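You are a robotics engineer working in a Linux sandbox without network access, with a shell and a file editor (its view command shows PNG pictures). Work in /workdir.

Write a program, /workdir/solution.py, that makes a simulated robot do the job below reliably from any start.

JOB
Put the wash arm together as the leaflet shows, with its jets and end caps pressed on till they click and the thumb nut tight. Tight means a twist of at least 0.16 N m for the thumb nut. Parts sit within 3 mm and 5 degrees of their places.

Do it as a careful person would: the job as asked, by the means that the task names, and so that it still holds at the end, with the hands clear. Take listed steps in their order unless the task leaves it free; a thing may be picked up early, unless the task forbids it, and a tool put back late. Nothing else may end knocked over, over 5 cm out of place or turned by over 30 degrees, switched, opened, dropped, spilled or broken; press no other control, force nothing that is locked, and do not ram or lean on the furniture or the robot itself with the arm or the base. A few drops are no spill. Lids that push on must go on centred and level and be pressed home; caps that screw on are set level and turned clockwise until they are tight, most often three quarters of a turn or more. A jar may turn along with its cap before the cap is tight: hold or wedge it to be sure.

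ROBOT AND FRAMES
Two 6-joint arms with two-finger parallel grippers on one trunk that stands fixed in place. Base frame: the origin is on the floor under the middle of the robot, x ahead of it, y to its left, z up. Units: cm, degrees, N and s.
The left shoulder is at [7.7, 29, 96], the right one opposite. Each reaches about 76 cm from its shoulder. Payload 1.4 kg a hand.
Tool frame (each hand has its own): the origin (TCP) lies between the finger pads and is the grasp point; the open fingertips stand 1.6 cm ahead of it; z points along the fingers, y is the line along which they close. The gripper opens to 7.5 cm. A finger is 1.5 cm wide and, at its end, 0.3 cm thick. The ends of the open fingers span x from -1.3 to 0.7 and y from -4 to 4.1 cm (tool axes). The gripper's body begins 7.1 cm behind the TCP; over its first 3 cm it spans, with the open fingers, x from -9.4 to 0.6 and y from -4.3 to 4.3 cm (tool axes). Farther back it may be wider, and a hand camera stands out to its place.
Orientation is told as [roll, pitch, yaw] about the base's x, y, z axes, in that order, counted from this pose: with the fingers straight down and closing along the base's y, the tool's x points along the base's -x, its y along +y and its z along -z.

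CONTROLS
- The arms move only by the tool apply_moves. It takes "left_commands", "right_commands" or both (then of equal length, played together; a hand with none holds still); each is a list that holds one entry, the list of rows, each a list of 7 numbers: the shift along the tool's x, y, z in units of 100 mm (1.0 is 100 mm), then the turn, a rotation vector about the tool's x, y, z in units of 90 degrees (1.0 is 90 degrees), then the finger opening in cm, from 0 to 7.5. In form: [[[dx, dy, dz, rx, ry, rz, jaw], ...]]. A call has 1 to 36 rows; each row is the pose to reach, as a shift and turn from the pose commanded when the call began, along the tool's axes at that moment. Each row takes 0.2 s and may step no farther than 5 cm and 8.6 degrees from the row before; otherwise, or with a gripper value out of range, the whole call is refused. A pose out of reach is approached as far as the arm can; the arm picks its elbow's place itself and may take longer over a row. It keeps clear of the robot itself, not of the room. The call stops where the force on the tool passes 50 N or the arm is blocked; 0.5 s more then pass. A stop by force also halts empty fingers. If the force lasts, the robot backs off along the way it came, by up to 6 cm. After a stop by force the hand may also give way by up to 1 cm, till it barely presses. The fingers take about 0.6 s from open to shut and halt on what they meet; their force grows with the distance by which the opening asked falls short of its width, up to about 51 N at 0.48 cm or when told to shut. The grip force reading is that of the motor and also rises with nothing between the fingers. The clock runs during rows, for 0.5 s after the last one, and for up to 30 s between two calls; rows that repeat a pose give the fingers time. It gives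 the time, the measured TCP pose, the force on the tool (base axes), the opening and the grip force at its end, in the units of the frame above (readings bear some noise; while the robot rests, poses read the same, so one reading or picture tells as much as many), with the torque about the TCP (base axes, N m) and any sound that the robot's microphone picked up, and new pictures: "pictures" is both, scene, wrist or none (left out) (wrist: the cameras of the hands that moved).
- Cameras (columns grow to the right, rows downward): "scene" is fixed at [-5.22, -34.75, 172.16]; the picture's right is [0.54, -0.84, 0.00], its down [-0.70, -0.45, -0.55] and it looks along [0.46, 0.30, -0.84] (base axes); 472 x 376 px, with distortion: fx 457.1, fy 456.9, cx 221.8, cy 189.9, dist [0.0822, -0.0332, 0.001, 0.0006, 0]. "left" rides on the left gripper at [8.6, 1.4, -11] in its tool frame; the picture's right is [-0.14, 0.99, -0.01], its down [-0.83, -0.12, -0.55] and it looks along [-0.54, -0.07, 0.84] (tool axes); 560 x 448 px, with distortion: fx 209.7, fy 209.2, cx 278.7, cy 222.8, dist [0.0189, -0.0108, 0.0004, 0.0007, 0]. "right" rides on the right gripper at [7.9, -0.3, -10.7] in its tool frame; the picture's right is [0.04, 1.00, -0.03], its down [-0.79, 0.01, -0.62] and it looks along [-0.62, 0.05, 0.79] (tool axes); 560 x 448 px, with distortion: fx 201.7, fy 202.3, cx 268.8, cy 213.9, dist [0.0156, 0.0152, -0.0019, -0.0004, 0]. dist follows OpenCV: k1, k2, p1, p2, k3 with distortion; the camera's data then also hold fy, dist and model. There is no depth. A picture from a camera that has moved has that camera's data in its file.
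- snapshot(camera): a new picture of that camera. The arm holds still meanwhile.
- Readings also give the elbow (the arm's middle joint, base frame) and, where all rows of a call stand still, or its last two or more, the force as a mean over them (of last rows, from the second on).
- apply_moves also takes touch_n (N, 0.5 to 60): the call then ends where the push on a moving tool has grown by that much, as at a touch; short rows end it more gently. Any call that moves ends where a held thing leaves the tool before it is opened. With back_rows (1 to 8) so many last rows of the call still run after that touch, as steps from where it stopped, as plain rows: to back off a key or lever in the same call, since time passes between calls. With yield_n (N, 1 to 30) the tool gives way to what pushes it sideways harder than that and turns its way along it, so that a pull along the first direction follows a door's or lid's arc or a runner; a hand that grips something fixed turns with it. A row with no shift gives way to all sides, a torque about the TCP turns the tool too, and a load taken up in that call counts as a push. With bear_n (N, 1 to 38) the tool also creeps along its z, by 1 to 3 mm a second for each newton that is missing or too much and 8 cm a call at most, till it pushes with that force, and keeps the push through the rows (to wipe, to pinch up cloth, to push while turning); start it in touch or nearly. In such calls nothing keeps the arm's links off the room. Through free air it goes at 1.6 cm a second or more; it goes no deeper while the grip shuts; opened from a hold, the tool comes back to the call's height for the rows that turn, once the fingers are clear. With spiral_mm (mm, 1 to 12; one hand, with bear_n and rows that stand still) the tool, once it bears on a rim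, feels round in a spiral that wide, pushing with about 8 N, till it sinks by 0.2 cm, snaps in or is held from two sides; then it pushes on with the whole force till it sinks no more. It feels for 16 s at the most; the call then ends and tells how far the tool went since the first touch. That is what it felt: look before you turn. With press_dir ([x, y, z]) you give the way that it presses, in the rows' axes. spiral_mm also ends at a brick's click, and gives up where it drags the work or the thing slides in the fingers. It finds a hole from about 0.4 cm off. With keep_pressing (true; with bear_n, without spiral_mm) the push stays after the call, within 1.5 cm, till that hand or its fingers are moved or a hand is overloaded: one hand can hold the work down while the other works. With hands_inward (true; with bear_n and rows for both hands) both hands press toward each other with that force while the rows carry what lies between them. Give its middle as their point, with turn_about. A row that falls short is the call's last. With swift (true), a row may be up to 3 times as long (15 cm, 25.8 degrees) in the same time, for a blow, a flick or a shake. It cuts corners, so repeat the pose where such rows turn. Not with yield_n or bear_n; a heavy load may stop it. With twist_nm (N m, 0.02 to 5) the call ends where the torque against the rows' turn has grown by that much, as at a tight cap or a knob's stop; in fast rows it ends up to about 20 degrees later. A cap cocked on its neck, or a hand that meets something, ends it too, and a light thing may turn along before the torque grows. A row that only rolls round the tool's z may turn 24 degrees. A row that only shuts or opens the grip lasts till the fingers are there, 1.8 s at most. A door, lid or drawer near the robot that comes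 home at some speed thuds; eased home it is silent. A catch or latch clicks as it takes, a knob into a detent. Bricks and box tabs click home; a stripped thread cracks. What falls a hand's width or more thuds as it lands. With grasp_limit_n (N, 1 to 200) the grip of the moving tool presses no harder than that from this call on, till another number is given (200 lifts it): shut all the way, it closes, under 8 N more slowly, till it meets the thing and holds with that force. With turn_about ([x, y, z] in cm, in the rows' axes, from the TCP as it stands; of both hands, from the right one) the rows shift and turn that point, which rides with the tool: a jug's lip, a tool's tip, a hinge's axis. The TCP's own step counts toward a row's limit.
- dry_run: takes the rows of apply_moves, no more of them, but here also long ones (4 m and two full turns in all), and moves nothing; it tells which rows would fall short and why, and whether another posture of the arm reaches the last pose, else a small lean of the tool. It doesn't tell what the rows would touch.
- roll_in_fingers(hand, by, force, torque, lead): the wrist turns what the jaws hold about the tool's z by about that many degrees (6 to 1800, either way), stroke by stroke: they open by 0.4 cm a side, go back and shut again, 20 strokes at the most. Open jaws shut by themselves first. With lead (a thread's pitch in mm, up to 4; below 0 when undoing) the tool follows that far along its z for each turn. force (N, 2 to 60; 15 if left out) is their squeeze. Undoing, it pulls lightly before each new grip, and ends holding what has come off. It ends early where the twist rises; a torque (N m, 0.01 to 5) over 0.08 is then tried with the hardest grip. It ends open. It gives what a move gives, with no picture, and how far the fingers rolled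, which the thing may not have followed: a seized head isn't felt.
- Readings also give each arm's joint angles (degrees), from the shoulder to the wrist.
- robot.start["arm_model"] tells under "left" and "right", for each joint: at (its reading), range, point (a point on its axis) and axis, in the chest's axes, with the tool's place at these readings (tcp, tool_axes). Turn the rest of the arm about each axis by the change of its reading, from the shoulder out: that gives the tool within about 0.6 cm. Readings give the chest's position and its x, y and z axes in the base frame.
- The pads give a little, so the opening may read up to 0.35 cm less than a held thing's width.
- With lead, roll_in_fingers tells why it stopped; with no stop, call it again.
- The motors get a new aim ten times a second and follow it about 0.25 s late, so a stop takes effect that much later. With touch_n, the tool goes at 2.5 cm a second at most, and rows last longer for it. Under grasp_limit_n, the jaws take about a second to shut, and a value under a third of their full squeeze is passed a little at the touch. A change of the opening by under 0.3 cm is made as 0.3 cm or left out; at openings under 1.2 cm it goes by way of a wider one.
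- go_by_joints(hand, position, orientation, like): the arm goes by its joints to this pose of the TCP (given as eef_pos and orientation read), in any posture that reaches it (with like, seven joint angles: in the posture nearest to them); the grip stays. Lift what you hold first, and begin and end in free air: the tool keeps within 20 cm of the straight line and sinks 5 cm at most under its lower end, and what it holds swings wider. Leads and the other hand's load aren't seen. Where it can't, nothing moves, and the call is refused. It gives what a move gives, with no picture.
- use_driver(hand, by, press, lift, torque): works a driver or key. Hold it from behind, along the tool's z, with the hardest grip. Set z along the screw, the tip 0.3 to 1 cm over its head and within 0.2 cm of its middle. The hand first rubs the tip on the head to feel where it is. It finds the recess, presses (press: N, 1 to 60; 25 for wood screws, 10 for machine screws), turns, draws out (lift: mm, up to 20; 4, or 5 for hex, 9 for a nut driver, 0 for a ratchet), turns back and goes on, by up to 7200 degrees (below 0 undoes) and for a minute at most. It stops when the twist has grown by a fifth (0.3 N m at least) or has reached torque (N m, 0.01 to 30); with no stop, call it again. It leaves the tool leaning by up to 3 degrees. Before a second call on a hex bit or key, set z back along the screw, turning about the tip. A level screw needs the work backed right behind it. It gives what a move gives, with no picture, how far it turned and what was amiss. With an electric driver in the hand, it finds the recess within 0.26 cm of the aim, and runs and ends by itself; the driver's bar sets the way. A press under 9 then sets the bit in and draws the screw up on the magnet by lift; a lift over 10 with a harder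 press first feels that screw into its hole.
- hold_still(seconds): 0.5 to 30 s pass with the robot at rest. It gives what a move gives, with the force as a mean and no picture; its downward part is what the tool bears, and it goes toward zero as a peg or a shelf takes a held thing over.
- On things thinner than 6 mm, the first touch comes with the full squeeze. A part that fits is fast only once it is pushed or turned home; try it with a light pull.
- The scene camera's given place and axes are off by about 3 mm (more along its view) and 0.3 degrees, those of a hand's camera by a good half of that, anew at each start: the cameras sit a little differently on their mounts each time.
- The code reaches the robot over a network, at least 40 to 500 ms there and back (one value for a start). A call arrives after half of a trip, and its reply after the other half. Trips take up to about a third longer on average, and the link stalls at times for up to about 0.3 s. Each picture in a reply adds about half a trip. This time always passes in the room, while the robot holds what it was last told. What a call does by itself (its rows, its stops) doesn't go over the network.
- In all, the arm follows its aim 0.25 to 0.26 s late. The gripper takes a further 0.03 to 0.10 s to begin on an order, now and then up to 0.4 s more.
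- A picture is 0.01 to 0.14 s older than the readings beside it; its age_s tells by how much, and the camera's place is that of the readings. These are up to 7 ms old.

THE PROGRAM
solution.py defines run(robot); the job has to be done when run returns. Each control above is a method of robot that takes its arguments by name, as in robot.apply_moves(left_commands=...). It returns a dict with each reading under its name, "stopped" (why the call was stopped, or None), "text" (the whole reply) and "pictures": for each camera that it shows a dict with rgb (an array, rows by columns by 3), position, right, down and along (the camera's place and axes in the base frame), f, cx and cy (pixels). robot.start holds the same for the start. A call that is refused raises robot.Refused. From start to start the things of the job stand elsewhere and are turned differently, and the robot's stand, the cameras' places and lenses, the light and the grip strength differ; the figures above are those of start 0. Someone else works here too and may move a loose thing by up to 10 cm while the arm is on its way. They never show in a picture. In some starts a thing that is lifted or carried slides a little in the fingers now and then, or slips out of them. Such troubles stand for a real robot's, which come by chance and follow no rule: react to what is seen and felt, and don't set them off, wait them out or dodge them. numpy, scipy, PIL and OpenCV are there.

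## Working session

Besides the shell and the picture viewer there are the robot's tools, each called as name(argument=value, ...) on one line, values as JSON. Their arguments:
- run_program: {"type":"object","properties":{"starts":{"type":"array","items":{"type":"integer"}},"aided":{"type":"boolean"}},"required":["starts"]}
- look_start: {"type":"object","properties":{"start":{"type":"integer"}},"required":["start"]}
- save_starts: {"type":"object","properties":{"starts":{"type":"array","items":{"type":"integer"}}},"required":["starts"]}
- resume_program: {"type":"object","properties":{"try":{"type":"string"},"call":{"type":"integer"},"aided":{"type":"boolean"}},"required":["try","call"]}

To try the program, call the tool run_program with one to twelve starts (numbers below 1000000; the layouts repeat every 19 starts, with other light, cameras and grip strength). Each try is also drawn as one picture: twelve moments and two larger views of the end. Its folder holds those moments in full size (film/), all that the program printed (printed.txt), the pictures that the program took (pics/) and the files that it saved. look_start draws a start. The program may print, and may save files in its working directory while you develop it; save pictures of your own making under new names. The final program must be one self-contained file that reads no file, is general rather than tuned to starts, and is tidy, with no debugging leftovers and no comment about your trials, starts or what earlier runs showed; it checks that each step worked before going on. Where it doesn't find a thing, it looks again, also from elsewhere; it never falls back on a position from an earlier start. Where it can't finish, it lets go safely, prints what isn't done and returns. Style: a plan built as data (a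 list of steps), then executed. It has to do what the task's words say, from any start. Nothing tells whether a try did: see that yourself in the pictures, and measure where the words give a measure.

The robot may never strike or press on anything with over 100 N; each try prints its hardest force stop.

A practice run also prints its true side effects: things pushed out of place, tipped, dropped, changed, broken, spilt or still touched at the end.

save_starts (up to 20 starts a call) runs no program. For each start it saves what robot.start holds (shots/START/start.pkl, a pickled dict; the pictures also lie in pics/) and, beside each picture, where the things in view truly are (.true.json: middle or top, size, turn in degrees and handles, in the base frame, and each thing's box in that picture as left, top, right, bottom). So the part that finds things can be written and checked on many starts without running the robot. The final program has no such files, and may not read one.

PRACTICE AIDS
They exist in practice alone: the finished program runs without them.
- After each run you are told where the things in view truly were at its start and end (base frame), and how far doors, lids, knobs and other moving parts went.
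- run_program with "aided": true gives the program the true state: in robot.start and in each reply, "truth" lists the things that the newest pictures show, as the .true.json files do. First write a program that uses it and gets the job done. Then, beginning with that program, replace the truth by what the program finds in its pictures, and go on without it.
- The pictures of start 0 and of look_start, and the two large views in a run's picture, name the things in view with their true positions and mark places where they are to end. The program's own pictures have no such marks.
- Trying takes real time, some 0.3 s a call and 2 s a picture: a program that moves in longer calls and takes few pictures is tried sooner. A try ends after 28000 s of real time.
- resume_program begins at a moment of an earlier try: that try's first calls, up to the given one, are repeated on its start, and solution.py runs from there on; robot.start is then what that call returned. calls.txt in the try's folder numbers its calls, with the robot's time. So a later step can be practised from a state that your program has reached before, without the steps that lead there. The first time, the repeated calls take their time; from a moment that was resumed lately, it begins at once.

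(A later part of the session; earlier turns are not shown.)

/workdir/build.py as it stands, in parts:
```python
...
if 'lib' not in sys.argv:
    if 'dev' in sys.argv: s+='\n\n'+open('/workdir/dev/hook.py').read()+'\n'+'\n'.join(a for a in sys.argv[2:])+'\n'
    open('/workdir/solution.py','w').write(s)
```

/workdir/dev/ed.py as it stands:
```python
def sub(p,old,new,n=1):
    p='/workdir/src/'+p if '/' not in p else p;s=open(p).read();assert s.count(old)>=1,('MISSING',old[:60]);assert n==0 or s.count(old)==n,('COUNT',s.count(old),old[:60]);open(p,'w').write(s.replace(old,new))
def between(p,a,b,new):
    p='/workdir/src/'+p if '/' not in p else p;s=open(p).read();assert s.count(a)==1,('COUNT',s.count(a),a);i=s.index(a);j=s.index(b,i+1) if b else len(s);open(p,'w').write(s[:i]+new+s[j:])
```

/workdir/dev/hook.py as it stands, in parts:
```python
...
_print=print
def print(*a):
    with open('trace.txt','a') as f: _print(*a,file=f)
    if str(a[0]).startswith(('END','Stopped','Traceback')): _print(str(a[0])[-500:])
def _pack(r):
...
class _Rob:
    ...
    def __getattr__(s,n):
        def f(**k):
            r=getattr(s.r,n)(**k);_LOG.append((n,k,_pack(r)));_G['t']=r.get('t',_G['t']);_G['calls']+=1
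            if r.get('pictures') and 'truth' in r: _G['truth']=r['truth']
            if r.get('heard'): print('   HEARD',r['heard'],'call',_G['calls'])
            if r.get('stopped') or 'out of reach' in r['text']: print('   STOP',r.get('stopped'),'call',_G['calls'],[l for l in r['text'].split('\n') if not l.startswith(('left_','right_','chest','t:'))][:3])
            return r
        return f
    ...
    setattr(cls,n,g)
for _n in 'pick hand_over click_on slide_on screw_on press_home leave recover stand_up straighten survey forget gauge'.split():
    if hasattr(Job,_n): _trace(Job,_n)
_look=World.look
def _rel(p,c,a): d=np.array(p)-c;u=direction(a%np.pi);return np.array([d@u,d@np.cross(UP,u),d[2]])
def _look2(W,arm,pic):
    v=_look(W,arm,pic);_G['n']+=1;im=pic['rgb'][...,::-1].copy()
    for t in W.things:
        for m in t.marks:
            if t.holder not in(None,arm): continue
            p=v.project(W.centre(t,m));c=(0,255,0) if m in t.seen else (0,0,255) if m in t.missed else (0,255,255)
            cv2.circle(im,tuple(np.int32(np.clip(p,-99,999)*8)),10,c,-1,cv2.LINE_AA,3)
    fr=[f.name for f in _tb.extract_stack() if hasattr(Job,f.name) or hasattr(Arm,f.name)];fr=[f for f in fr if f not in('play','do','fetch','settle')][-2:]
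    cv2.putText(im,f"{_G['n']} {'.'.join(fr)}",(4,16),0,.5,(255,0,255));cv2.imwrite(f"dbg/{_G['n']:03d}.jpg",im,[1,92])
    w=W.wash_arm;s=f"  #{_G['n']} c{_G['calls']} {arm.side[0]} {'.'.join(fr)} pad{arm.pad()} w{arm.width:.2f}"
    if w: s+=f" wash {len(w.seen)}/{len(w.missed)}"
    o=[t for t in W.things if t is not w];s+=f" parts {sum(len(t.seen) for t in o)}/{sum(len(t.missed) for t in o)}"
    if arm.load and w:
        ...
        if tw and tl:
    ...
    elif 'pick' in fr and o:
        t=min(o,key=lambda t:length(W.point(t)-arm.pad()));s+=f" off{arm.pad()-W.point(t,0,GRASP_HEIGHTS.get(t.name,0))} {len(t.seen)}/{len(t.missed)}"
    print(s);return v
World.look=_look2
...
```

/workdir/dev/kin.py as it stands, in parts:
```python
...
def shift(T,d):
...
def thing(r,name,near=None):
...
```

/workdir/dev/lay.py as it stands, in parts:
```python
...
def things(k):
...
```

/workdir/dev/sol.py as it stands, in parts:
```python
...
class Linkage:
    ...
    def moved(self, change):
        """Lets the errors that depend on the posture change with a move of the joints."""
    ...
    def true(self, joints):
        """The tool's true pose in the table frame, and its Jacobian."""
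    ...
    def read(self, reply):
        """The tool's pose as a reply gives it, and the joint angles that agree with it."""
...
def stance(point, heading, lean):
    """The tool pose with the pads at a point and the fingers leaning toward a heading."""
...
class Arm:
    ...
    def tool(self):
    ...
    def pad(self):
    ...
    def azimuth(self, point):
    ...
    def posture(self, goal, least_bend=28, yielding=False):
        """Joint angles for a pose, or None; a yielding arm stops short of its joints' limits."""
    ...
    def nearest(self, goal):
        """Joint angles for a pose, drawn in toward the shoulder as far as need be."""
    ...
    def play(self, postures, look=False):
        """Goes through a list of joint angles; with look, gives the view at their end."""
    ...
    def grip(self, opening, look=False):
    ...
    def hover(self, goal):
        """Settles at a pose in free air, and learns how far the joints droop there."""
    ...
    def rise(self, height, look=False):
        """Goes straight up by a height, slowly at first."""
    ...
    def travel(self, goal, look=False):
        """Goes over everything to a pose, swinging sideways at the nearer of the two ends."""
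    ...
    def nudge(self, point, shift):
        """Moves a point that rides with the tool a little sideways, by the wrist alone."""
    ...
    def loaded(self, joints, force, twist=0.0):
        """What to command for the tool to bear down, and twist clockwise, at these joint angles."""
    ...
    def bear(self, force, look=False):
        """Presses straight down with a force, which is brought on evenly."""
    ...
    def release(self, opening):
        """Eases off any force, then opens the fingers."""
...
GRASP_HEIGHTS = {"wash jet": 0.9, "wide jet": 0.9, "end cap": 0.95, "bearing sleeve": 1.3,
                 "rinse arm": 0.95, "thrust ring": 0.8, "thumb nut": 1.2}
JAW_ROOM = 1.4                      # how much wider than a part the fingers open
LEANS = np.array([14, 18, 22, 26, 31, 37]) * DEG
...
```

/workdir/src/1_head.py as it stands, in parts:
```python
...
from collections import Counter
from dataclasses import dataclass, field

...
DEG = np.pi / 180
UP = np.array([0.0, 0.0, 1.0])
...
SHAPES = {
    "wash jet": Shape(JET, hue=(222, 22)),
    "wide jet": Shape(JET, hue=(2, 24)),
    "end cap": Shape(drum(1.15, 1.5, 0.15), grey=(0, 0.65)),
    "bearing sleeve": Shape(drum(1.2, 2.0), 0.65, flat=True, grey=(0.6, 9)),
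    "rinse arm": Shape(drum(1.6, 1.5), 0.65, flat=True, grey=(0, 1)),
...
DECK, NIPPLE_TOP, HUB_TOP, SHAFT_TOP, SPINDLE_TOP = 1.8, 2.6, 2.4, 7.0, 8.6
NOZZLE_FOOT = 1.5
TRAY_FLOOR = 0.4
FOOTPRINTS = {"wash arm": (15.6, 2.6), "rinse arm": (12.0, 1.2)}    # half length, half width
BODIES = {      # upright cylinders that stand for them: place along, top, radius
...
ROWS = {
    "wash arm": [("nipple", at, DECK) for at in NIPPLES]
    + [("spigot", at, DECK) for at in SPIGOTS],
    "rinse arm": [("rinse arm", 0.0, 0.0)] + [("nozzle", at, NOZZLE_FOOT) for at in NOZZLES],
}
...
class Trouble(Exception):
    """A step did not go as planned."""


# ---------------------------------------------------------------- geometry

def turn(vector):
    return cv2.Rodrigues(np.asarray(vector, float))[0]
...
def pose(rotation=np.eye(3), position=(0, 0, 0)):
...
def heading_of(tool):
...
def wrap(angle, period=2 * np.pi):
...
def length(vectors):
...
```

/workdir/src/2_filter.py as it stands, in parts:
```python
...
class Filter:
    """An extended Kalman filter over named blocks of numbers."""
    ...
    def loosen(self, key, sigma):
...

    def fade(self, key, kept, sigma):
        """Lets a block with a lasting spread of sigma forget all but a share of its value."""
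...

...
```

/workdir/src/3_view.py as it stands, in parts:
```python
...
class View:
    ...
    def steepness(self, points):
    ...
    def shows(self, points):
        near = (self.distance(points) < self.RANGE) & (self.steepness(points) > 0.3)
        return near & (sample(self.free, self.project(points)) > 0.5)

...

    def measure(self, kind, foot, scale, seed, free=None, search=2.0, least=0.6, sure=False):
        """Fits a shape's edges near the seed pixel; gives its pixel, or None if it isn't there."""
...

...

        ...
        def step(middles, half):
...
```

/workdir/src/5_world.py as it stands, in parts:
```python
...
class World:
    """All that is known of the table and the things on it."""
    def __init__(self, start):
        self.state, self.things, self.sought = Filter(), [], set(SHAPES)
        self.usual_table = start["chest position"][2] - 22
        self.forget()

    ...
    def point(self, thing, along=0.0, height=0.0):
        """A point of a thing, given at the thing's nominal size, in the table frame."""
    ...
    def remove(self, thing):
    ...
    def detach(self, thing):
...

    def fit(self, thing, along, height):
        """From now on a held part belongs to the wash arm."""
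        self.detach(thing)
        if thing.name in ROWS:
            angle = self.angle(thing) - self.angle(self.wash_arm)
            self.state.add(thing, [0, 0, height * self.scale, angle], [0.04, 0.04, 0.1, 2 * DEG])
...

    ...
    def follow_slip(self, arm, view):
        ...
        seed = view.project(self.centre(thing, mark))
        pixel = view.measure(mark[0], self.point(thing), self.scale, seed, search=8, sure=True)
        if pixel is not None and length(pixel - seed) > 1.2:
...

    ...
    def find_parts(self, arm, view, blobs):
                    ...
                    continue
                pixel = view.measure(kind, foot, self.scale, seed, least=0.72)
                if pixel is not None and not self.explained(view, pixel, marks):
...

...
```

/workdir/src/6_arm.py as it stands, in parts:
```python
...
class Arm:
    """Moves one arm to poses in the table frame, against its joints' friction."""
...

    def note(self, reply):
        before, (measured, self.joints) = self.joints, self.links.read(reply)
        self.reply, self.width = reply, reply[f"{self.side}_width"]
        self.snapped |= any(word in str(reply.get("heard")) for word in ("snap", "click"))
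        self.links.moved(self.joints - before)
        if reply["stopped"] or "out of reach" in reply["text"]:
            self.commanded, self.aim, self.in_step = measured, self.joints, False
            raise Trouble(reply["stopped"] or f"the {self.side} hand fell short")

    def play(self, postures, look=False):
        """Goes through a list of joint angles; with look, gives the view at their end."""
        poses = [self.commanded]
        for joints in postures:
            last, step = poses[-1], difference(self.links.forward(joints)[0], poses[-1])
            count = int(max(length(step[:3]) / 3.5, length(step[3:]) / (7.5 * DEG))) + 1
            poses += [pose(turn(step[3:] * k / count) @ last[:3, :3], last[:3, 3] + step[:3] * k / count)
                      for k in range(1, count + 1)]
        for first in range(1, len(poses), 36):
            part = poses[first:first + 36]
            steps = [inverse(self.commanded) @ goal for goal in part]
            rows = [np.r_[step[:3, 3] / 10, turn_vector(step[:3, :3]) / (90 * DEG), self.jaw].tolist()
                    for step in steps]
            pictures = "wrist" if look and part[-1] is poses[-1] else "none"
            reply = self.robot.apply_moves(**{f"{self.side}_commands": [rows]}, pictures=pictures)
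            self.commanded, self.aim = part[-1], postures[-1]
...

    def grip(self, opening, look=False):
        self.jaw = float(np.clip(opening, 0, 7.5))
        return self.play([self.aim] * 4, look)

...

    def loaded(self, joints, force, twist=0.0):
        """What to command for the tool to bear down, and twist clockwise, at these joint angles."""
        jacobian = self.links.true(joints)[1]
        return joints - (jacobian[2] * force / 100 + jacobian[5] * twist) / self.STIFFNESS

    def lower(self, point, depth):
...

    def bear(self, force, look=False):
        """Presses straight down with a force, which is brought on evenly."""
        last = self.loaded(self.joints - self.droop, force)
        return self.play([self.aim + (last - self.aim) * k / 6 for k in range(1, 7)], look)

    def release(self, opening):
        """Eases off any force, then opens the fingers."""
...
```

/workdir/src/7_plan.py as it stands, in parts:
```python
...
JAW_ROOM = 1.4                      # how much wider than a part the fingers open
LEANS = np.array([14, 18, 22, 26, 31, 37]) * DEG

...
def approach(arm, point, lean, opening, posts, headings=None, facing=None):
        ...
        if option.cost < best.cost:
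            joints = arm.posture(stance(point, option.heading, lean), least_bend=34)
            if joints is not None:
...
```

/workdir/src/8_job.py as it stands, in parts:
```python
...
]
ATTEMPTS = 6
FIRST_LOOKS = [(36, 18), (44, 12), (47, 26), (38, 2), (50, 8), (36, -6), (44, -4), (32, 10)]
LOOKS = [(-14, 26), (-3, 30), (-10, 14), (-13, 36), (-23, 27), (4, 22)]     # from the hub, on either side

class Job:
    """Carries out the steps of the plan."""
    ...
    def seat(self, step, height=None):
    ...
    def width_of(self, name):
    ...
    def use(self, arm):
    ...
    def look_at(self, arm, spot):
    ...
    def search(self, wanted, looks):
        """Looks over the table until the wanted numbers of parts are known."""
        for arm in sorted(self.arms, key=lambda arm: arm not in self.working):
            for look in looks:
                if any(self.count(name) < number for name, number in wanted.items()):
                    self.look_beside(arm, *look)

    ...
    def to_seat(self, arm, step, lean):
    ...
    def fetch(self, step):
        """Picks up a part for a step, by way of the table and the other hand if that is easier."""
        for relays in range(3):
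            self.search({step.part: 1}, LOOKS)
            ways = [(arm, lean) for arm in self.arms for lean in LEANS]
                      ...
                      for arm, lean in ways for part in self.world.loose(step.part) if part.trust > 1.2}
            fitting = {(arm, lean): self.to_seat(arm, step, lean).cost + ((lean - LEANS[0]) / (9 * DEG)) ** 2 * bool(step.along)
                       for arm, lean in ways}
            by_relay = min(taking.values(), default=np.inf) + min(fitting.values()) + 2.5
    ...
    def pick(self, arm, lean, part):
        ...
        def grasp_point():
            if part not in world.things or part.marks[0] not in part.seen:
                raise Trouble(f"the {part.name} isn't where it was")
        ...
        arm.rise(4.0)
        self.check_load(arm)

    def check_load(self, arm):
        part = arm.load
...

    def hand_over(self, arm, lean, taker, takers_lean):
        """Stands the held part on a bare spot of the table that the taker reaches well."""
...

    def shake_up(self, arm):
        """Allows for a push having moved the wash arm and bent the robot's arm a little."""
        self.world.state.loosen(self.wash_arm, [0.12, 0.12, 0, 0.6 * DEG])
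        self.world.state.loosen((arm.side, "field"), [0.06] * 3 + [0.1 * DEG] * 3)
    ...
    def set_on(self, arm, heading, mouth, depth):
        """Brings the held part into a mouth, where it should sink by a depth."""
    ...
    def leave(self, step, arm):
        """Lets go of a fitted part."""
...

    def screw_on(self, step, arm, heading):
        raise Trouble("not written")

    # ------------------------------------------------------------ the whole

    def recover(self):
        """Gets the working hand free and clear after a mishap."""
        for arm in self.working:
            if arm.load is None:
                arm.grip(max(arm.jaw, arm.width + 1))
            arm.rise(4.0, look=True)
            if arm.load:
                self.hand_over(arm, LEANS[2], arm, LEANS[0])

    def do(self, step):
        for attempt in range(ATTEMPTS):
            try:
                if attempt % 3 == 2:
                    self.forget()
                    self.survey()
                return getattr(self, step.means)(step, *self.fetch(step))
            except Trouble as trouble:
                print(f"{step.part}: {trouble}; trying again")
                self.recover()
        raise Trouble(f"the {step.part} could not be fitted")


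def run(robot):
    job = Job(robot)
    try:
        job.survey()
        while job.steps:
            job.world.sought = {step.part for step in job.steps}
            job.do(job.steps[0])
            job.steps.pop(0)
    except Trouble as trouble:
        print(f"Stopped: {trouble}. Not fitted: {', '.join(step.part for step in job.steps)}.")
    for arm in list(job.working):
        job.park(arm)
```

```bash
cd /workdir/dev; python3 - <<'EOF'
from ed import *
sub('3_view.py','least=0.6,','least=0.63,')
sub('5_world.py','least=0.72)','least=0.75)')
sub('5_world.py','search=8, sure=True','search=8, least=0.72, sure=True')
sub('5_world.py','''        if thing.name in ROWS:
            angle = self.angle(thing)''','''        if thing.name in ("rinse arm", "thumb nut"):
            angle = self.angle(thing)''')
between('8_job.py','    def screw_on(','    # ------------------------------------------------------------ the whole','''    def screw_on(self, step, arm, heading):
        nut = arm.load
        self.set_on(arm, lambda: heading, lambda: self.seat(step, SPINDLE_TOP), 0.45)
        self.leave(replace(step, height=self.world.point(nut)[2] / self.world.scale), arm)
        self.tighten(nut)

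    def sweep(self, arm, lean, point):
        """The headings, in clockwise order, that an arm takes with ease round a point."""
        headings = arm.azimuth(point) + np.arange(85, -86, -10) * DEG
        easy = [arm.posture(stance(point, heading, lean), least_bend=40) is not None for heading in headings]
        runs = [[heading for heading, _ in run] for fits, run in itertools.groupby(zip(headings, easy), lambda pair: pair[1])
                if fits]
        return max(runs, key=len, default=[])

    def take_hold(self, arm, part, lean, heading):
        """Shuts the fingers on a part that sits on the spindle, without pushing it aside."""
        def middle():
            return self.world.point(part, 0, GRASP_HEIGHTS[part.name])

        for _ in range(4):
            self.shake_up(arm)
            arm.hover(stance(middle(), heading, lean))
            if length(middle() - arm.pad()) < 0.3:
                break
        for _ in range(3):
            if length((middle() - arm.pad())[:2]) > 0.08:
                arm.nudge(arm.pad(), middle() - arm.pad())
        arm.grip(0)
        if abs(arm.width + 0.11 - self.width_of(part.name)) > 0.35:
            raise Trouble(f"the fingers didn't close on the {part.name}")

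    def tighten(self, nut):
        world = self.world

        def middle():
            return world.point(nut, 0, GRASP_HEIGHTS[nut.name])

        arm, lean = max(itertools.product(self.arms, LEANS), key=lambda way: len(self.sweep(*way, middle())) - way[1] / (5 * DEG))
        self.use(arm)
        arm.jaw = opening = self.width_of(nut.name) + 2 * JAW_ROOM
        arm.travel(stance(middle() + 3 * UP, self.sweep(arm, lean, middle())[0], lean), look=True)
        for _ in range(40):
            headings = self.sweep(arm, lean, middle())
            self.take_hold(arm, nut, lean, headings[0])
            arm.bear(6)
            turned = self.stroke(arm, middle(), headings[0] - headings[-1])
            if turned is None:
                break
            world.state.mean[world.state.slots[nut][2]] -= PITCH * turned / (2 * np.pi)
            world.state.loosen(nut, [0, 0, 0.03, 0])
            arm.release(opening)
            arm.play([arm.nearest(stance(middle(), heading, lean)) - arm.droop for heading in headings[::-1]])
        arm.release(opening)
        arm.rise(4, look=True)

''')
sub('1_head.py','import dataclass, field','import dataclass, field, replace')
sub('1_head.py','NOZZLE_FOOT = 1.5\n','NOZZLE_FOOT = 1.5\nPITCH = 0.125\n')
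sub('/workdir/dev/hook.py',"forget gauge'","forget gauge tighten'")
EOF
cat > x_nut.py <<'EOF'
def _stroke(self,arm,pivot,angle):
    start=arm.tool();T={}
    def go(a,b,F,look):
        arm.play([arm.loaded(arm.nearest(pose(turn(-UP*x),pivot-turn(-UP*x)@pivot)@start)-arm.droop,F) for x in np.linspace(a,b,int((b-a)/(7*DEG))+2)[1:]],look=look)
    def rep():
        T.update({t['name']:t for t in _G['truth']});r=arm.reply
        print('  N h %.0f'%(heading_of(arm.tool())/DEG),'M',r[arm.side+'_moment'][2],'F',r[arm.side+'_force'][2],'lag %.1f'%((arm.joints-arm.aim)[5]/DEG),'w',arm.width,[(T[n]['centre'],T[n]['yaw'],T[n]['tilt']) if n=='thumb nut' else T[n]['yaw'] for n in('thumb nut','thrust ring','rinse arm','wash arm') if n in T],'est %.2f'%(self.world.state[self.world.things[-1]][2]/self.world.scale))
    rep();gap=T['thumb nut']['foot_top_z'][0]-T['wash arm']['foot_top_z'][0]-7*self.world.scale
    if gap>.16: go(0,angle,6,False);return angle
    for a in np.arange(0,angle-.01,5*DEG):
        go(a,a+5*DEG,12 if _G.get('hit',0)>HARD else 6,_G.get('hit',0)>0)
        if _G.get('hit') or arm.reply[arm.side+'_moment'][2]>.125:
            _G['hit']=_G.get('hit',0)+1;rep()
            if _G['hit']>24: return None
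    return angle
Job.stroke=_stroke;HARD=5
EOF
cd .. && python3 build.py dev "PLAN[:]=PLAN[10:]" "$(cat dev/x_nut.py)"
```

```text
(no output)
```

run_program(starts=[7,0,2], aided=true)

```text
start 7: the program ran to its end; ended at 248 s after 99 calls; force stops 0; side effects: none; picture: runs/017_start7/film.png
truly, at the start (base frame, cm): wash arm middle [46.5, -2.1, 77.6], turned -107.0 degrees; bearing sleeve middle [39.5, -26.6, 74.7], turned 76.0 degrees; rinse arm middle [47.8, 33.2, 74.7], turned 89.0 degrees; thrust ring middle [39.1, 27.3, 74.3], turned -51.0 degrees; wash jet middle [35.9, -27.8, 74.6], turned 159.0 degrees; wash jet middle [35.5, -38.1, 74.6], turned -159.0 degrees; wash jet middle [40.5, -31.1, 74.6], turned -67.0 degrees; wash jet middle [45.5, -25.6, 74.6], turned 7.0 degrees; wash jet middle [45.8, -34.2, 74.6], turned 170.0 degrees; wash jet middle [47.7, -38.5, 74.6], turned -73.0 degrees; wide jet middle [36.1, -33.1, 74.6], turned -20.0 degrees; wide jet middle [51.9, -36.0, 74.6], turned -102.0 degrees; end cap middle [46.1, 23.9, 74.5], turned 14.0 degrees; end cap middle [51.0, -32.3, 74.5], turned -26.0 degrees; thumb nut middle [57.1, 25.0, 74.6], turned 0.0 degrees; jet tray middle [44.2, -31.8, 74.0], turned -91.0 degrees
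truly, at the end (base frame, cm): wash arm middle [46.7, -1.6, 77.6], turned -107.0 degrees; bearing sleeve middle [46.7, -1.7, 76.9], turned 75.0 degrees; rinse arm middle [46.7, -1.6, 78.8], turned 73.0 degrees; thrust ring middle [46.6, -1.6, 79.8], turned -84.0 degrees; wash jet middle [35.9, -27.8, 74.6], turned 159.0 degrees; wash jet middle [35.5, -38.1, 74.6], turned -159.0 degrees; wash jet middle [40.5, -31.1, 74.6], turned -67.0 degrees; wash jet middle [45.5, -25.6, 74.6], turned 7.0 degrees; wash jet middle [45.8, -34.2, 74.6], turned 170.0 degrees; wash jet middle [47.7, -38.5, 74.6], turned -73.0 degrees; wide jet middle [36.1, -33.1, 74.6], turned -20.0 degrees; wide jet middle [51.9, -36.0, 74.6], turned -102.0 degrees; end cap middle [46.1, 23.9, 74.5], turned 14.0 degrees; end cap middle [51.0, -32.3, 74.5], turned -26.0 degrees; thumb nut middle [56.1, 25.1, 74.6], turned 2.0 degrees; jet tray middle [44.2, -31.8, 74.0], turned -91.0 degrees
Stopped: the thumb nut slipped out of the fingers. Not fitted: thumb nut.
END calls 99 pics 57 t 248 real 227 cpu 19

start 0: the program ran to its end; ended at 840 s after 328 calls; force stops 0; side effects: none; picture: runs/017_start0/film.png
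truly, at the start (base frame, cm): wash arm middle [54.6, 6.7, 78.5], turned -98.0 degrees; bearing sleeve middle [46.8, 35.8, 75.6], turned -77.0 degrees; rinse arm middle [60.2, 40.4, 75.6], turned 61.0 degrees; thrust ring middle [56.5, 31.3, 75.2], turned 130.0 degrees; wash jet middle [44.1, -17.5, 75.5], turned -130.0 degrees; wash jet middle [56.2, -28.6, 75.5], turned 95.0 degrees; wash jet middle [47.6, -23.1, 75.5], turned 178.0 degrees; wash jet middle [54.5, -19.9, 75.5], turned 46.0 degrees; wash jet middle [44.7, -28.7, 75.5], turned 125.0 degrees; wash jet middle [45.0, -21.4, 75.5], turned -50.0 degrees; wide jet middle [53.8, -26.3, 75.5], turned -11.0 degrees; wide jet middle [59.7, -28.5, 75.5], turned 50.0 degrees; end cap middle [48.2, -18.2, 75.4], turned -3.0 degrees; end cap middle [60.3, -24.5, 75.4], turned 65.0 degrees; thumb nut middle [63.3, 33.9, 75.5], turned -29.0 degrees; rinse arm tray middle [57.3, 37.6, 74.9], turned -100.0 degrees
truly, at the end (base frame, cm): wash arm middle [54.9, 7.8, 78.5], turned -157.0 degrees; bearing sleeve middle [54.9, 7.8, 77.8], turned -168.0 degrees; rinse arm middle [54.9, 7.8, 79.6], turned 27.0 degrees; thrust ring middle [55.0, 7.8, 80.6], turned 49.0 degrees; wash jet middle [44.1, -17.5, 75.5], turned -130.0 degrees; wash jet middle [56.2, -28.6, 75.5], turned 95.0 degrees; wash jet middle [47.6, -23.1, 75.5], turned 178.0 degrees; wash jet middle [54.5, -19.9, 75.5], turned 46.0 degrees; wash jet middle [44.7, -28.7, 75.5], turned 125.0 degrees; wash jet middle [45.0, -21.4, 75.5], turned -50.0 degrees; wide jet middle [53.8, -26.3, 75.5], turned -11.0 degrees; wide jet middle [59.7, -28.5, 75.5], turned 50.0 degrees; end cap middle [48.2, -18.2, 75.4], turned -3.0 degrees; end cap middle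 [60.3, -24.5, 75.4], turned 65.0 degrees; thumb nut middle [54.9, 7.8, 82.1], turned 84.0 degrees; jet tray middle [52.2, -23.6, 74.9], turned -90.0 degrees
END calls 328 pics 121 t 840 real 1085 cpu 60

start 2: the program ran to its end; ended at 428 s after 153 calls; force stops 0; side effects: none; picture: runs/017_start2/film.png
truly, at the start (base frame, cm): wash arm middle [50.8, 5.1, 79.2], turned 124.0 degrees; bearing sleeve middle [59.9, 34.8, 76.2], turned 95.0 degrees; rinse arm middle [59.3, 42.9, 76.1], turned 100.0 degrees; thrust ring middle [54.0, -25.9, 75.7], turned 128.0 degrees; wash jet middle [39.1, -18.1, 76.1], turned 53.0 degrees; wash jet middle [49.6, -27.2, 76.1], turned -10.0 degrees; wash jet middle [44.2, -20.1, 76.1], turned -132.0 degrees; wash jet middle [50.9, -17.0, 76.1], turned -40.0 degrees; wash jet middle [50.2, -21.3, 76.1], turned 17.0 degrees; wash jet middle [53.6, -32.1, 76.1], turned 76.0 degrees; wide jet middle [36.5, -21.1, 76.1], turned -154.0 degrees; wide jet middle [37.4, -24.6, 76.1], turned -97.0 degrees; end cap middle [42.7, -15.7, 75.9], turned -27.0 degrees; end cap middle [50.4, 36.8, 75.9], turned 47.0 degrees; thumb nut middle [69.6, 36.0, 76.0], turned 68.0 degrees; jet tray middle [46.5, -22.6, 75.4], turned -100.0 degrees
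truly, at the end (base frame, cm): wash arm middle [50.8, 5.1, 79.2], turned 124.0 degrees; bearing sleeve middle [50.9, 5.1, 78.5], turned 91.0 degrees; rinse arm middle [50.8, 5.1, 80.4], turned 124.0 degrees; thrust ring middle [50.8, 5.1, 81.5], turned 162.0 degrees; wash jet middle [39.1, -18.1, 76.1], turned 53.0 degrees; wash jet middle [49.6, -27.2, 76.1], turned -10.0 degrees; wash jet middle [44.2, -20.1, 76.1], turned -132.0 degrees; wash jet middle [50.9, -17.0, 76.1], turned -40.0 degrees; wash jet middle [50.2, -21.3, 76.1], turned 17.0 degrees; wash jet middle [53.6, -32.1, 76.1], turned 76.0 degrees; wide jet middle [36.5, -21.1, 76.1], turned -154.0 degrees; wide jet middle [37.4, -24.6, 76.1], turned -97.0 degrees; end cap middle [42.7, -15.7, 75.9], turned -27.0 degrees; end cap middle [50.4, 36.8, 75.9], turned 47.0 degrees; thumb nut middle [69.7, 36.0, 76.0], turned 62.0 degrees; jet tray middle [46.5, -22.6, 75.4], turned -100.0 degrees
Stopped: the thumb nut could not be fitted. Not fitted: thumb nut.
END calls 153 pics 103 t 428 real 330 cpu 44
```

```bash
cd /workdir/runs; grep -E "^  N|HEARD" 017_start0/trace.txt | awk 'NR<=2||NR>=10' | cut -c1-130; tail -9 017_start7/trace.txt | cut -c1-190; sed -n '/STEP 3/,$p' 017_start2/trace.txt | grep -v look_ | head -24 | cut -c1-170
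```

```text
  N h 40 M 0.01 F 6.3 lag 0.0 w 2.78 [([54.4, 6.8, 82.9], -59.0, 0), 103.0, 82.0, -98.0] est 0.40
  N h 40 M 0.0 F 3.2 lag -0.0 w 2.78 [([54.4, 6.8, 82.8], 171.0, 0), 103.0, 82.0, -98.0] est 0.40
  N h 40 M 0.04 F 8.1 lag 0.1 w 2.78 [([54.5, 6.7, 82.5], -148.0, 0), 103.0, 82.0, -98.0] est 0.40
  N h 39 M -0.03 F 3.6 lag 0.0 w 2.75 [([54.5, 6.7, 82.4], 81.0, 0), 103.0, 82.0, -98.0] est 0.40
  N h 39 M -0.01 F 3.2 lag 0.0 w 2.81 [([54.6, 6.7, 82.4], -49.0, 0), 103.0, 82.0, -99.0] est 0.40
  N h 40 M 0.01 F 3.2 lag 0.2 w 2.78 [([54.5, 6.7, 82.4], -178.0, 0), 103.0, 82.0, -99.0] est 0.40
  N h 39 M -0.01 F 6.6 lag 0.2 w 2.75 [([54.6, 6.7, 82.3], 51.0, 0), 103.0, 82.0, -99.0] est 0.40
  N h 39 M -0.03 F 5.9 lag 0.1 w 2.81 [([54.6, 6.7, 82.3], -78.0, 0), 103.0, 82.0, -99.0] est 0.40
  N h 39 M 0.0 F 5.5 lag 0.0 w 2.81 [([54.6, 6.7, 82.2], 152.0, 0), 103.0, 82.0, -99.0] est 0.40
  N h 39 M 0.03 F 3.5 lag -0.1 w 2.75 [([54.6, 6.6, 82.2], 22.0, 0), 103.0, 82.0, -99.0] est 0.40
  N h 40 M 0.03 F 7.6 lag 0.1 w 2.81 [([54.6, 6.7, 82.1], -108.0, 0), 103.0, 82.0, -99.0] est 0.40
  N h 40 M -0.01 F 3.9 lag 0.0 w 2.81 [([54.6, 7.0, 82.1], 129.0, 0), 90.0, 69.0, -111.0] est 0.40
  N h 37 M 0.39 F 7.1 lag 2.3 w 2.81 [([54.6, 7.0, 82.1], 129.0, 0), 90.0, 69.0, -111.0] est 0.40
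  N h 31 M 0.26 F 8.9 lag 1.9 w 2.78 [([54.7, 7.0, 82.1], 129.0, 0), 90.0, 69.0, -111.0] est 0.40
  N h 26 M 0.34 F 7.5 lag 1.9 w 2.75 [([54.7, 7.0, 82.1], 129.0, 0), 90.0, 69.0, -111.0] est 0.40
  N h 22 M 0.52 F 6.6 lag 2.7 w 2.75 [([54.7, 7.0, 82.1], 128.0, 0), 89.0, 67.0, -113.0] est 0.40
  N h 18 M 0.57 F 7.1 lag 3.1 w 2.75 [([54.7, 7.0, 82.1], 124.0, 0), 85.0, 64.0, -117.0] est 0.40
  N h 12 M 0.54 F 7.4 lag 2.8 w 2.75 [([54.8, 7.0, 82.1], 119.0, 0), 80.0, 59.0, -121.0] est 0.40
  N h 8 M 0.68 F 12.8 lag 3.0 w 2.78 [([54.8, 7.0, 82.1], 119.0, 0), 80.0, 59.0, -122.0] est 0.40
  N h 3 M 0.48 F 10.6 lag 3.2 w 2.81 [([54.8, 7.0, 82.1], 119.0, 0), 80.0, 59.0, -122.0] est 0.40
  N h -3 M 0.48 F 11.7 lag 2.5 w 2.81 [([54.8, 7.0, 82.1], 119.0, 0), 80.0, 59.0, -122.0] est 0.40
  N h -8 M 0.28 F 11.8 lag 1.9 w 2.81 [([54.8, 7.0, 82.1], 119.0, 0), 80.0, 59.0, -122.0] est 0.40
  N h -13 M 0.28 F 11.6 lag 2.0 w 2.78 [([54.8, 7.0, 82.1], 119.0, 0), 80.0, 59.0, -122.0] est 0.41
  N h -17 M 0.55 F 9.5 lag 3.2 w 2.75 [([54.8, 7.0, 82.1], 118.0, 0), 80.0, 58.0, -122.0] est 0.41
  N h -21 M 0.61 F 11.1 lag 3.7 w 2.75 [([54.7, 7.1, 82.1], 116.0, 0), 78.0, 57.0, -124.0] est 0.41
  N h -26 M 0.59 F 11.9 lag 3.9 w 2.78 [([54.6, 7.1, 82.1], 114.0, 0), 76.0, 55.0, -127.0] est 0.41
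  N h -31 M 0.57 F 9.0 lag 3.6 w 2.81 [([54.6, 7.1, 82.1], 112.0, 0), 75.0, 53.0, -129.0] est 0.41
  N h -37 M 0.55 F 9.3 lag 3.3 w 2.81 [([54.5, 7.2, 82.1], 110.0, 0), 73.0, 51.0, -131.0] est 0.41
  N h -43 M 0.44 F 9.3 lag 2.4 w 2.81 [([54.5, 7.2, 82.1], 110.0, 0), 73.0, 51.0, -131.0] est 0.41
  N h -49 M 0.23 F 9.4 lag 1.6 w 2.78 [([54.5, 7.2, 82.1], 110.0, 0), 73.0, 51.0, -131.0] est 0.41
  N h -53 M 0.41 F 9.2 lag 2.2 w 2.75 [([54.5, 7.2, 82.1], 110.0, 0), 73.0, 51.0, -131.0] est 0.41
  N h -57 M 0.43 F 9.8 lag 2.8 w 2.75 [([54.4, 7.4, 82.1], 107.0, 0), 70.0, 49.0, -134.0] est 0.41
  N h -62 M 0.57 F 9.6 lag 2.9 w 2.75 [([54.4, 7.5, 82.1], 103.0, 0), 67.0, 45.0, -138.0] est 0.41
  N h -67 M 0.51 F 10.2 lag 2.8 w 2.75 [([54.5, 7.6, 82.1], 98.0, 0), 62.0, 41.0, -143.0] est 0.41
  N h -72 M 0.73 F 9.4 lag 3.3 w 2.75 [([54.7, 7.6, 82.1], 94.0, 0), 58.0, 37.0, -147.0] est 0.41
  N h -78 M 0.46 F 9.6 lag 2.4 w 2.75 [([54.8, 7.8, 82.1], 88.0, 0), 53.0, 32.0, -152.0] est 0.41
  N h -82 M 0.63 F 9.0 lag 3.1 w 2.75 [([54.9, 7.8, 82.1], 84.0, 0), 49.0, 28.0, -156.0] est 0.41
  #55 c93 l pick.look pad[57.57 25.03  1.52] w2.85 wash 0/0 parts 1/0 off[ 0.02 -0.   -0.05] 1/0
   STOP stopped in row 8 (left hand): the held thing left the tool; the commanded pose is now the measured one call 94 ["left joints allow a turn about the tool's z of: [120.0, -120.0]", 'he
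thumb nut: stopped in row 8 (left hand): the held thing left the tool; the commanded pose is now the measured one; trying again
[94 236s] recover
  #56 c95 l recover.rise pad[56.67 25.15  7.76] w0.00 wash 2/0 parts 1/0 load 0/0 in[0.27 0.   2.28] rel[28.37 -1.    6.6 ] TRUE[28.28 -1.18  0.4 ] tilt 0
[95 238s] hand_over L 22 L 14
  #57 c98 l hand_over.travel pad[42.94  6.63  7.81] w0.00 wash 7/0 parts 6/3 load 0/0 in[0.25 0.   2.31] rel[6.59 6.47 6.63] TRUE[28.28 -1.18  0.4 ] tilt 0
Stopped: the thumb nut slipped out of the fingers. Not fitted: thumb nut.
END calls 99 pics 57 t 248 real 227 cpu 19
=== STEP 3 thumb nut@0.0 call 93 t 240 scale 1.023
thumb nut: no thumb nut was found within reach; trying again
[93 240s] recover
  #56 c95 r recover.rise pad[50.68  5.2  15.99] w4.97 wash 10/0 parts 3/2
thumb nut: no thumb nut was found within reach; trying again
[95 245s] recover
  #57 c97 r recover.rise pad[48.93  3.86 19.4 ] w5.98 wash 10/0 parts 3/2
[97 250s] forget
[97 250s] survey
[115 310s] pick L 37 thumb nut[68.4 35.7  0.4]
  #73 c116 l pick.travel pad[68.52 36.38  6.27] w4.39 wash 0/0 parts 1/0 off[0.47 1.23 4.58] 1/0
  #74 c117 l pick.travel pad[67.9  35.29  5.13] w4.39 wash 0/0 parts 1/0 off[-0.05  0.18  3.42] 1/0
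  #75 c118 l pick.hover pad[68.08 35.17  4.05] w4.39 wash 0/0 parts 1/0 off[-0.29 -0.07  2.41] 1/0
  #76 c119 l pick.hover pad[68.34 35.31  1.6 ] w4.39 wash 0/0 parts 0/0 off[-0.03  0.08 -0.05] 0/0
thumb nut: the thumb nut isn't where it was; trying again
[119 324s] recover
  #77 c121 l recover.rise pad[68.11 35.25  4.48] w5.40 wash 0/0 parts 1/0
[121 329s] pick L 37 thumb nut[68.4 35.2  0.4]
  #78 c122 l pick.travel pad[68.18 35.27  5.33] w4.39 wash 0/0 parts 1/0 off[-0.13  0.07  3.68] 1/0
  #79 c123 l pick.hover pad[68.4  35.02  3.91] w4.39 wash 0/0 parts 1/0 off[-0.   -0.23  2.26] 1/0
  #80 c124 l pick.hover pad[68.28 35.22  1.68] w4.39 wash 0/0 parts 0/0 off[-0.12 -0.02  0.04] 0/0
thumb nut: the thumb nut isn't where it was; trying again
[124 338s] recover
  #81 c126 l recover.rise pad[68.15 35.26  4.73] w5.40 wash 0/0 parts 1/0
```

```bash
cd /workdir/dev
python3 - <<'EOF'
from ed import *
J='8_job.py';A='6_arm.py'
between(A,'    def note(self','        poses = [self.commanded]','''    def note(self, reply):
        before, (measured, self.joints) = self.joints, self.links.read(reply)
        self.reply, self.width = reply, reply[f"{self.side}_width"]
        self.snapped |= any(word in str(reply.get("heard")) for word in ("snap", "click"))
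        self.links.moved(self.joints - before)
        halted = reply["stopped"] or "out of reach" in reply["text"]
        if halted:
            self.commanded, self.aim, self.in_step = measured, self.joints, False
        if self.load and (self.width < 0.6 or "left the tool" in str(reply["stopped"])):
            part = self.load
            self.world.lose(part)
            raise Trouble(f"the {part.name} slipped out of the fingers")
        if halted:
            raise Halt(reply["stopped"] or f"the {self.side} hand fell short")

    def twist(self):
        """How hard the work resists a clockwise turn, in N m, the joints' friction included."""
        return self.reply[f"{self.side}_moment"][2]

    def play(self, postures, look=False, **options):
        """Goes through a list of joint angles; with look, gives the view at their end."""
''')
sub(A,'pictures=pictures)','pictures=pictures, **options)')
sub(A,'''    def grip(self, opening, look=False):
        self.jaw = float(np.clip(opening, 0, 7.5))
        return self.play([self.aim] * 4, look)''','''    def grip(self, opening, **options):
        self.jaw = float(np.clip(opening, 0, 7.5))
        self.play([self.aim] * 4, **options)''')
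sub(A,'''    def release(self''','''    def wind(self, pivot, angle, force, **options):
        """Turns the tool clockwise round an upright line while it bears down."""
        start, count = self.tool(), int(abs(angle) / (5 * DEG)) + 2
        spins = [turn(-UP * part) for part in np.linspace(0, angle, count)]
        way = [self.nearest(pose(spin, pivot - spin @ pivot) @ start) for spin in spins]
        self.play([self.loaded(joints - self.droop, force) for joints in way], **options)

    def release(self''')
sub(A,'''    def loaded(self, joints, force, twist=0.0):
        """What to command for the tool to bear down, and twist clockwise, at these joint angles."""
        jacobian = self.links.true(joints)[1]
        return joints - (jacobian[2] * force / 100 + jacobian[5] * twist) / self.STIFFNESS
''','''    def loaded(self, joints, force, twist=0.0):
        """What to command for the tool to bear down, and twist clockwise, at these joint angles."""
        jacobian = self.links.true(joints)[1]
        return joints - (jacobian[2] * force / 100 + jacobian[5] * twist) / self.STIFFNESS
''')
sub(A,'''    def bear(self, force, look=False):
        """Presses straight down with a force, which is brought on evenly."""
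        last = self.loaded(self.joints - self.droop, force)''','''    def bear(self, force, twist=0.0, look=False):
        """Presses straight down with a force and a clockwise twist, which are brought on evenly."""
        last = self.loaded(self.joints - self.droop, force, twist)''')
sub('1_head.py','''    """A step did not go as planned."""
''','''    """A step did not go as planned."""


class Halt(Trouble):
    """A move ended early."""
''')
sub('5_world.py','''    def fit(self, thing''','''    def lose(self, thing):
        """Gives up a part that has left the fingers, and notes where to look for it."""
        self.falls.append(self.point(thing))
        self.detach(thing)
        self.remove(thing)

    def fit(self, thing''')
sub('5_world.py','''        self.state, self.things, self.sought = Filter(), [], set(SHAPES)
''','''        self.state, self.things = Filter(), []
        self.sought = set(SHAPES)       # the kinds of parts that are still needed
        self.falls = []                 # where parts have slipped out
''')
sub('3_view.py','self.steepness(points) > 0.3','self.steepness(points) > 0.25')
sub('7_plan.py','[14, 18, 22, 26, 31, 37]','[14, 18, 22, 26, 31, 37, 43]')
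sub('7_plan.py','least_bend=34','least_bend=31')
between(J,'''        self.check_load(arm)

    def check_load''','    def hand_over','\n')
import re
s=open('/workdir/src/'+J).read();s=re.sub(r' *self\.check_load\(arm\)\n','',s);open('/workdir/src/'+J,'w').write(s)
sub(J,'or part.marks[0] not in part.seen:','or len(part.missed) > len(part.seen):')
sub(J,'''self.to_seat(arm, step, lean).cost + ((lean - LEANS[0]) / (9 * DEG)) ** 2 * bool(step.along)
''','''self.to_seat(arm, step, lean).cost + (max(lean - steepest, 0) / (9 * DEG)) ** 2
''')
sub(J,'''        for relays in range(3):
''','''        steepest = LEANS[0 if step.along else 2]
        for relays in range(3):
''')
sub(J,'''        """Looks over the table until the wanted numbers of parts are known."""
''','''        """Looks over the table until the wanted numbers of parts are known."""
        while self.world.falls:
            spot = self.world.falls.pop()
            self.look_at(min(self.arms, key=lambda arm: length(spot - arm.links.base)), spot)
''')
sub(J,'(-23, 27), (4, 22)]     # from','(-23, 27), (4, 22), (2, 6), (-12, 3)]     # from')
between(J,'''        for _ in range(40):
            headings = self.sweep''','    # ------------------------------------------------------------ the whole','''        turned, tight = 0.0, False
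        while not tight and turned < MOST_TURNS * 2 * np.pi:
            headings = self.sweep(arm, lean, middle())
            stroke = headings[0] - headings[-1]
            if turned:
                arm.play([arm.nearest(stance(middle(), heading, lean)) - arm.droop for heading in headings[::-1]
                          if wrap(heading - heading_of(arm.tool())) > 0] or [arm.aim])
            self.take_hold(arm, nut, lean, headings[0])
            tight = self.run_down(arm, middle(), stroke) and self.nip_up(arm)
            turned += stroke
            world.state.shift(nut, [0, 0, -PITCH * stroke / (2 * np.pi), 0], [0, 0, 0.03, 0])
            arm.release(opening)
        self.shake_up(arm, 8 * DEG)
        arm.rise(4, look=True)
        if not tight:
            raise Trouble("the thumb nut doesn't get tight")

    def run_down(self, arm, pivot, stroke):
        """Turns the nut through one stroke; tells whether it met its seat."""
        try:
            arm.wind(pivot, stroke, 6, twist_nm=0.12)
        except Halt:
            return True
        return arm.twist() > 0.13

    def nip_up(self, arm):
        """Twists the nut harder by degrees; tells whether it stood a twist that makes it tight."""
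        arm.grip(0, grasp_limit_n=200)
        twists = []
        for twist in (0.35, 0.4, 0.45, 0.5, 0.55, 0.6, 0.65, 0.7):
            arm.bear(8, twist)
            twists.append(arm.twist())
            if sum(twist > TIGHT + 0.13 for twist in twists) >= 2:
                return True
        return np.median(twists) > TIGHT + 0.07

''')
sub(J,'''                arm.nudge(arm.pad(), middle() - arm.pad())
        arm.grip(0)''','''                arm.nudge(arm.pad(), middle() - arm.pad())
        arm.grip(0, grasp_limit_n=35)''')
sub(J,'ATTEMPTS = 6\n','TIGHT = 0.16        # N m\nMOST_TURNS = 14\nATTEMPTS = 6\n')
sub(J,'''    def shake_up(self, arm):''','''    def shake_up(self, arm, angle=0.6 * DEG):''')
sub(J,'[0.12, 0.12, 0, 0.6 * DEG])','[0.12, 0.12, 0, angle])')
sub('2_filter.py','''    def fade(''','''    def shift(self, key, change, sigma):
        self.mean[self.slots[key]] += change
        self.loosen(key, sigma)

    def fade(''')
sub('/workdir/dev/hook.py',"forget gauge tighten'","forget gauge tighten nip_up'")
sub('/workdir/dev/hook.py',"""print('   STOP',r.get('stopped'),'call',_G['calls'],[l for l in r['text'].split('\\n') if not l.startswith(('left_','right_','chest','t:'))][:3])""","""print('   STOP',r.get('stopped'),'call',_G['calls'])""")
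sub('/workdir/dev/hook.py',"_look=World.look\n","""_tw=Arm.twist
def _tw2(s): print('   twist',_tw(s),'w',s.width);return _tw(s)
Arm.twist=_tw2
_look=World.look
""")
sub('/workdir/dev/hook.py',"    print(s);return v","""    for t in W.things:
        if t.holder is w and w: s+=f" {t.name[:5]} {len(t.seen)}/{len(t.missed)} z{W.state[t][2]/W.scale:.2f}"+(f" a{W.state[t][3]/DEG%180:.1f}" if t.name in ROWS else f" off{arm.pad()-W.point(t,0,1.2)}")
    for t in _G['truth']:
        if t['name'] in SHAPES and t['tilt']>5: s+=f" TILT {t['name']} {t['centre']} {t['tilt']}"
    print(s);return v""")
sub('/workdir/dev/hook.py',"    if str(a[0]).startswith(('END','Stopped','Traceback')): _print(str(a[0])[-500:])","    if str(a[0])[0] not in ' [=': _print(str(a[0])[-400:].replace('; trying again',''))")
EOF
cd .. && python3 build.py dev
```

```text
(no output)
```

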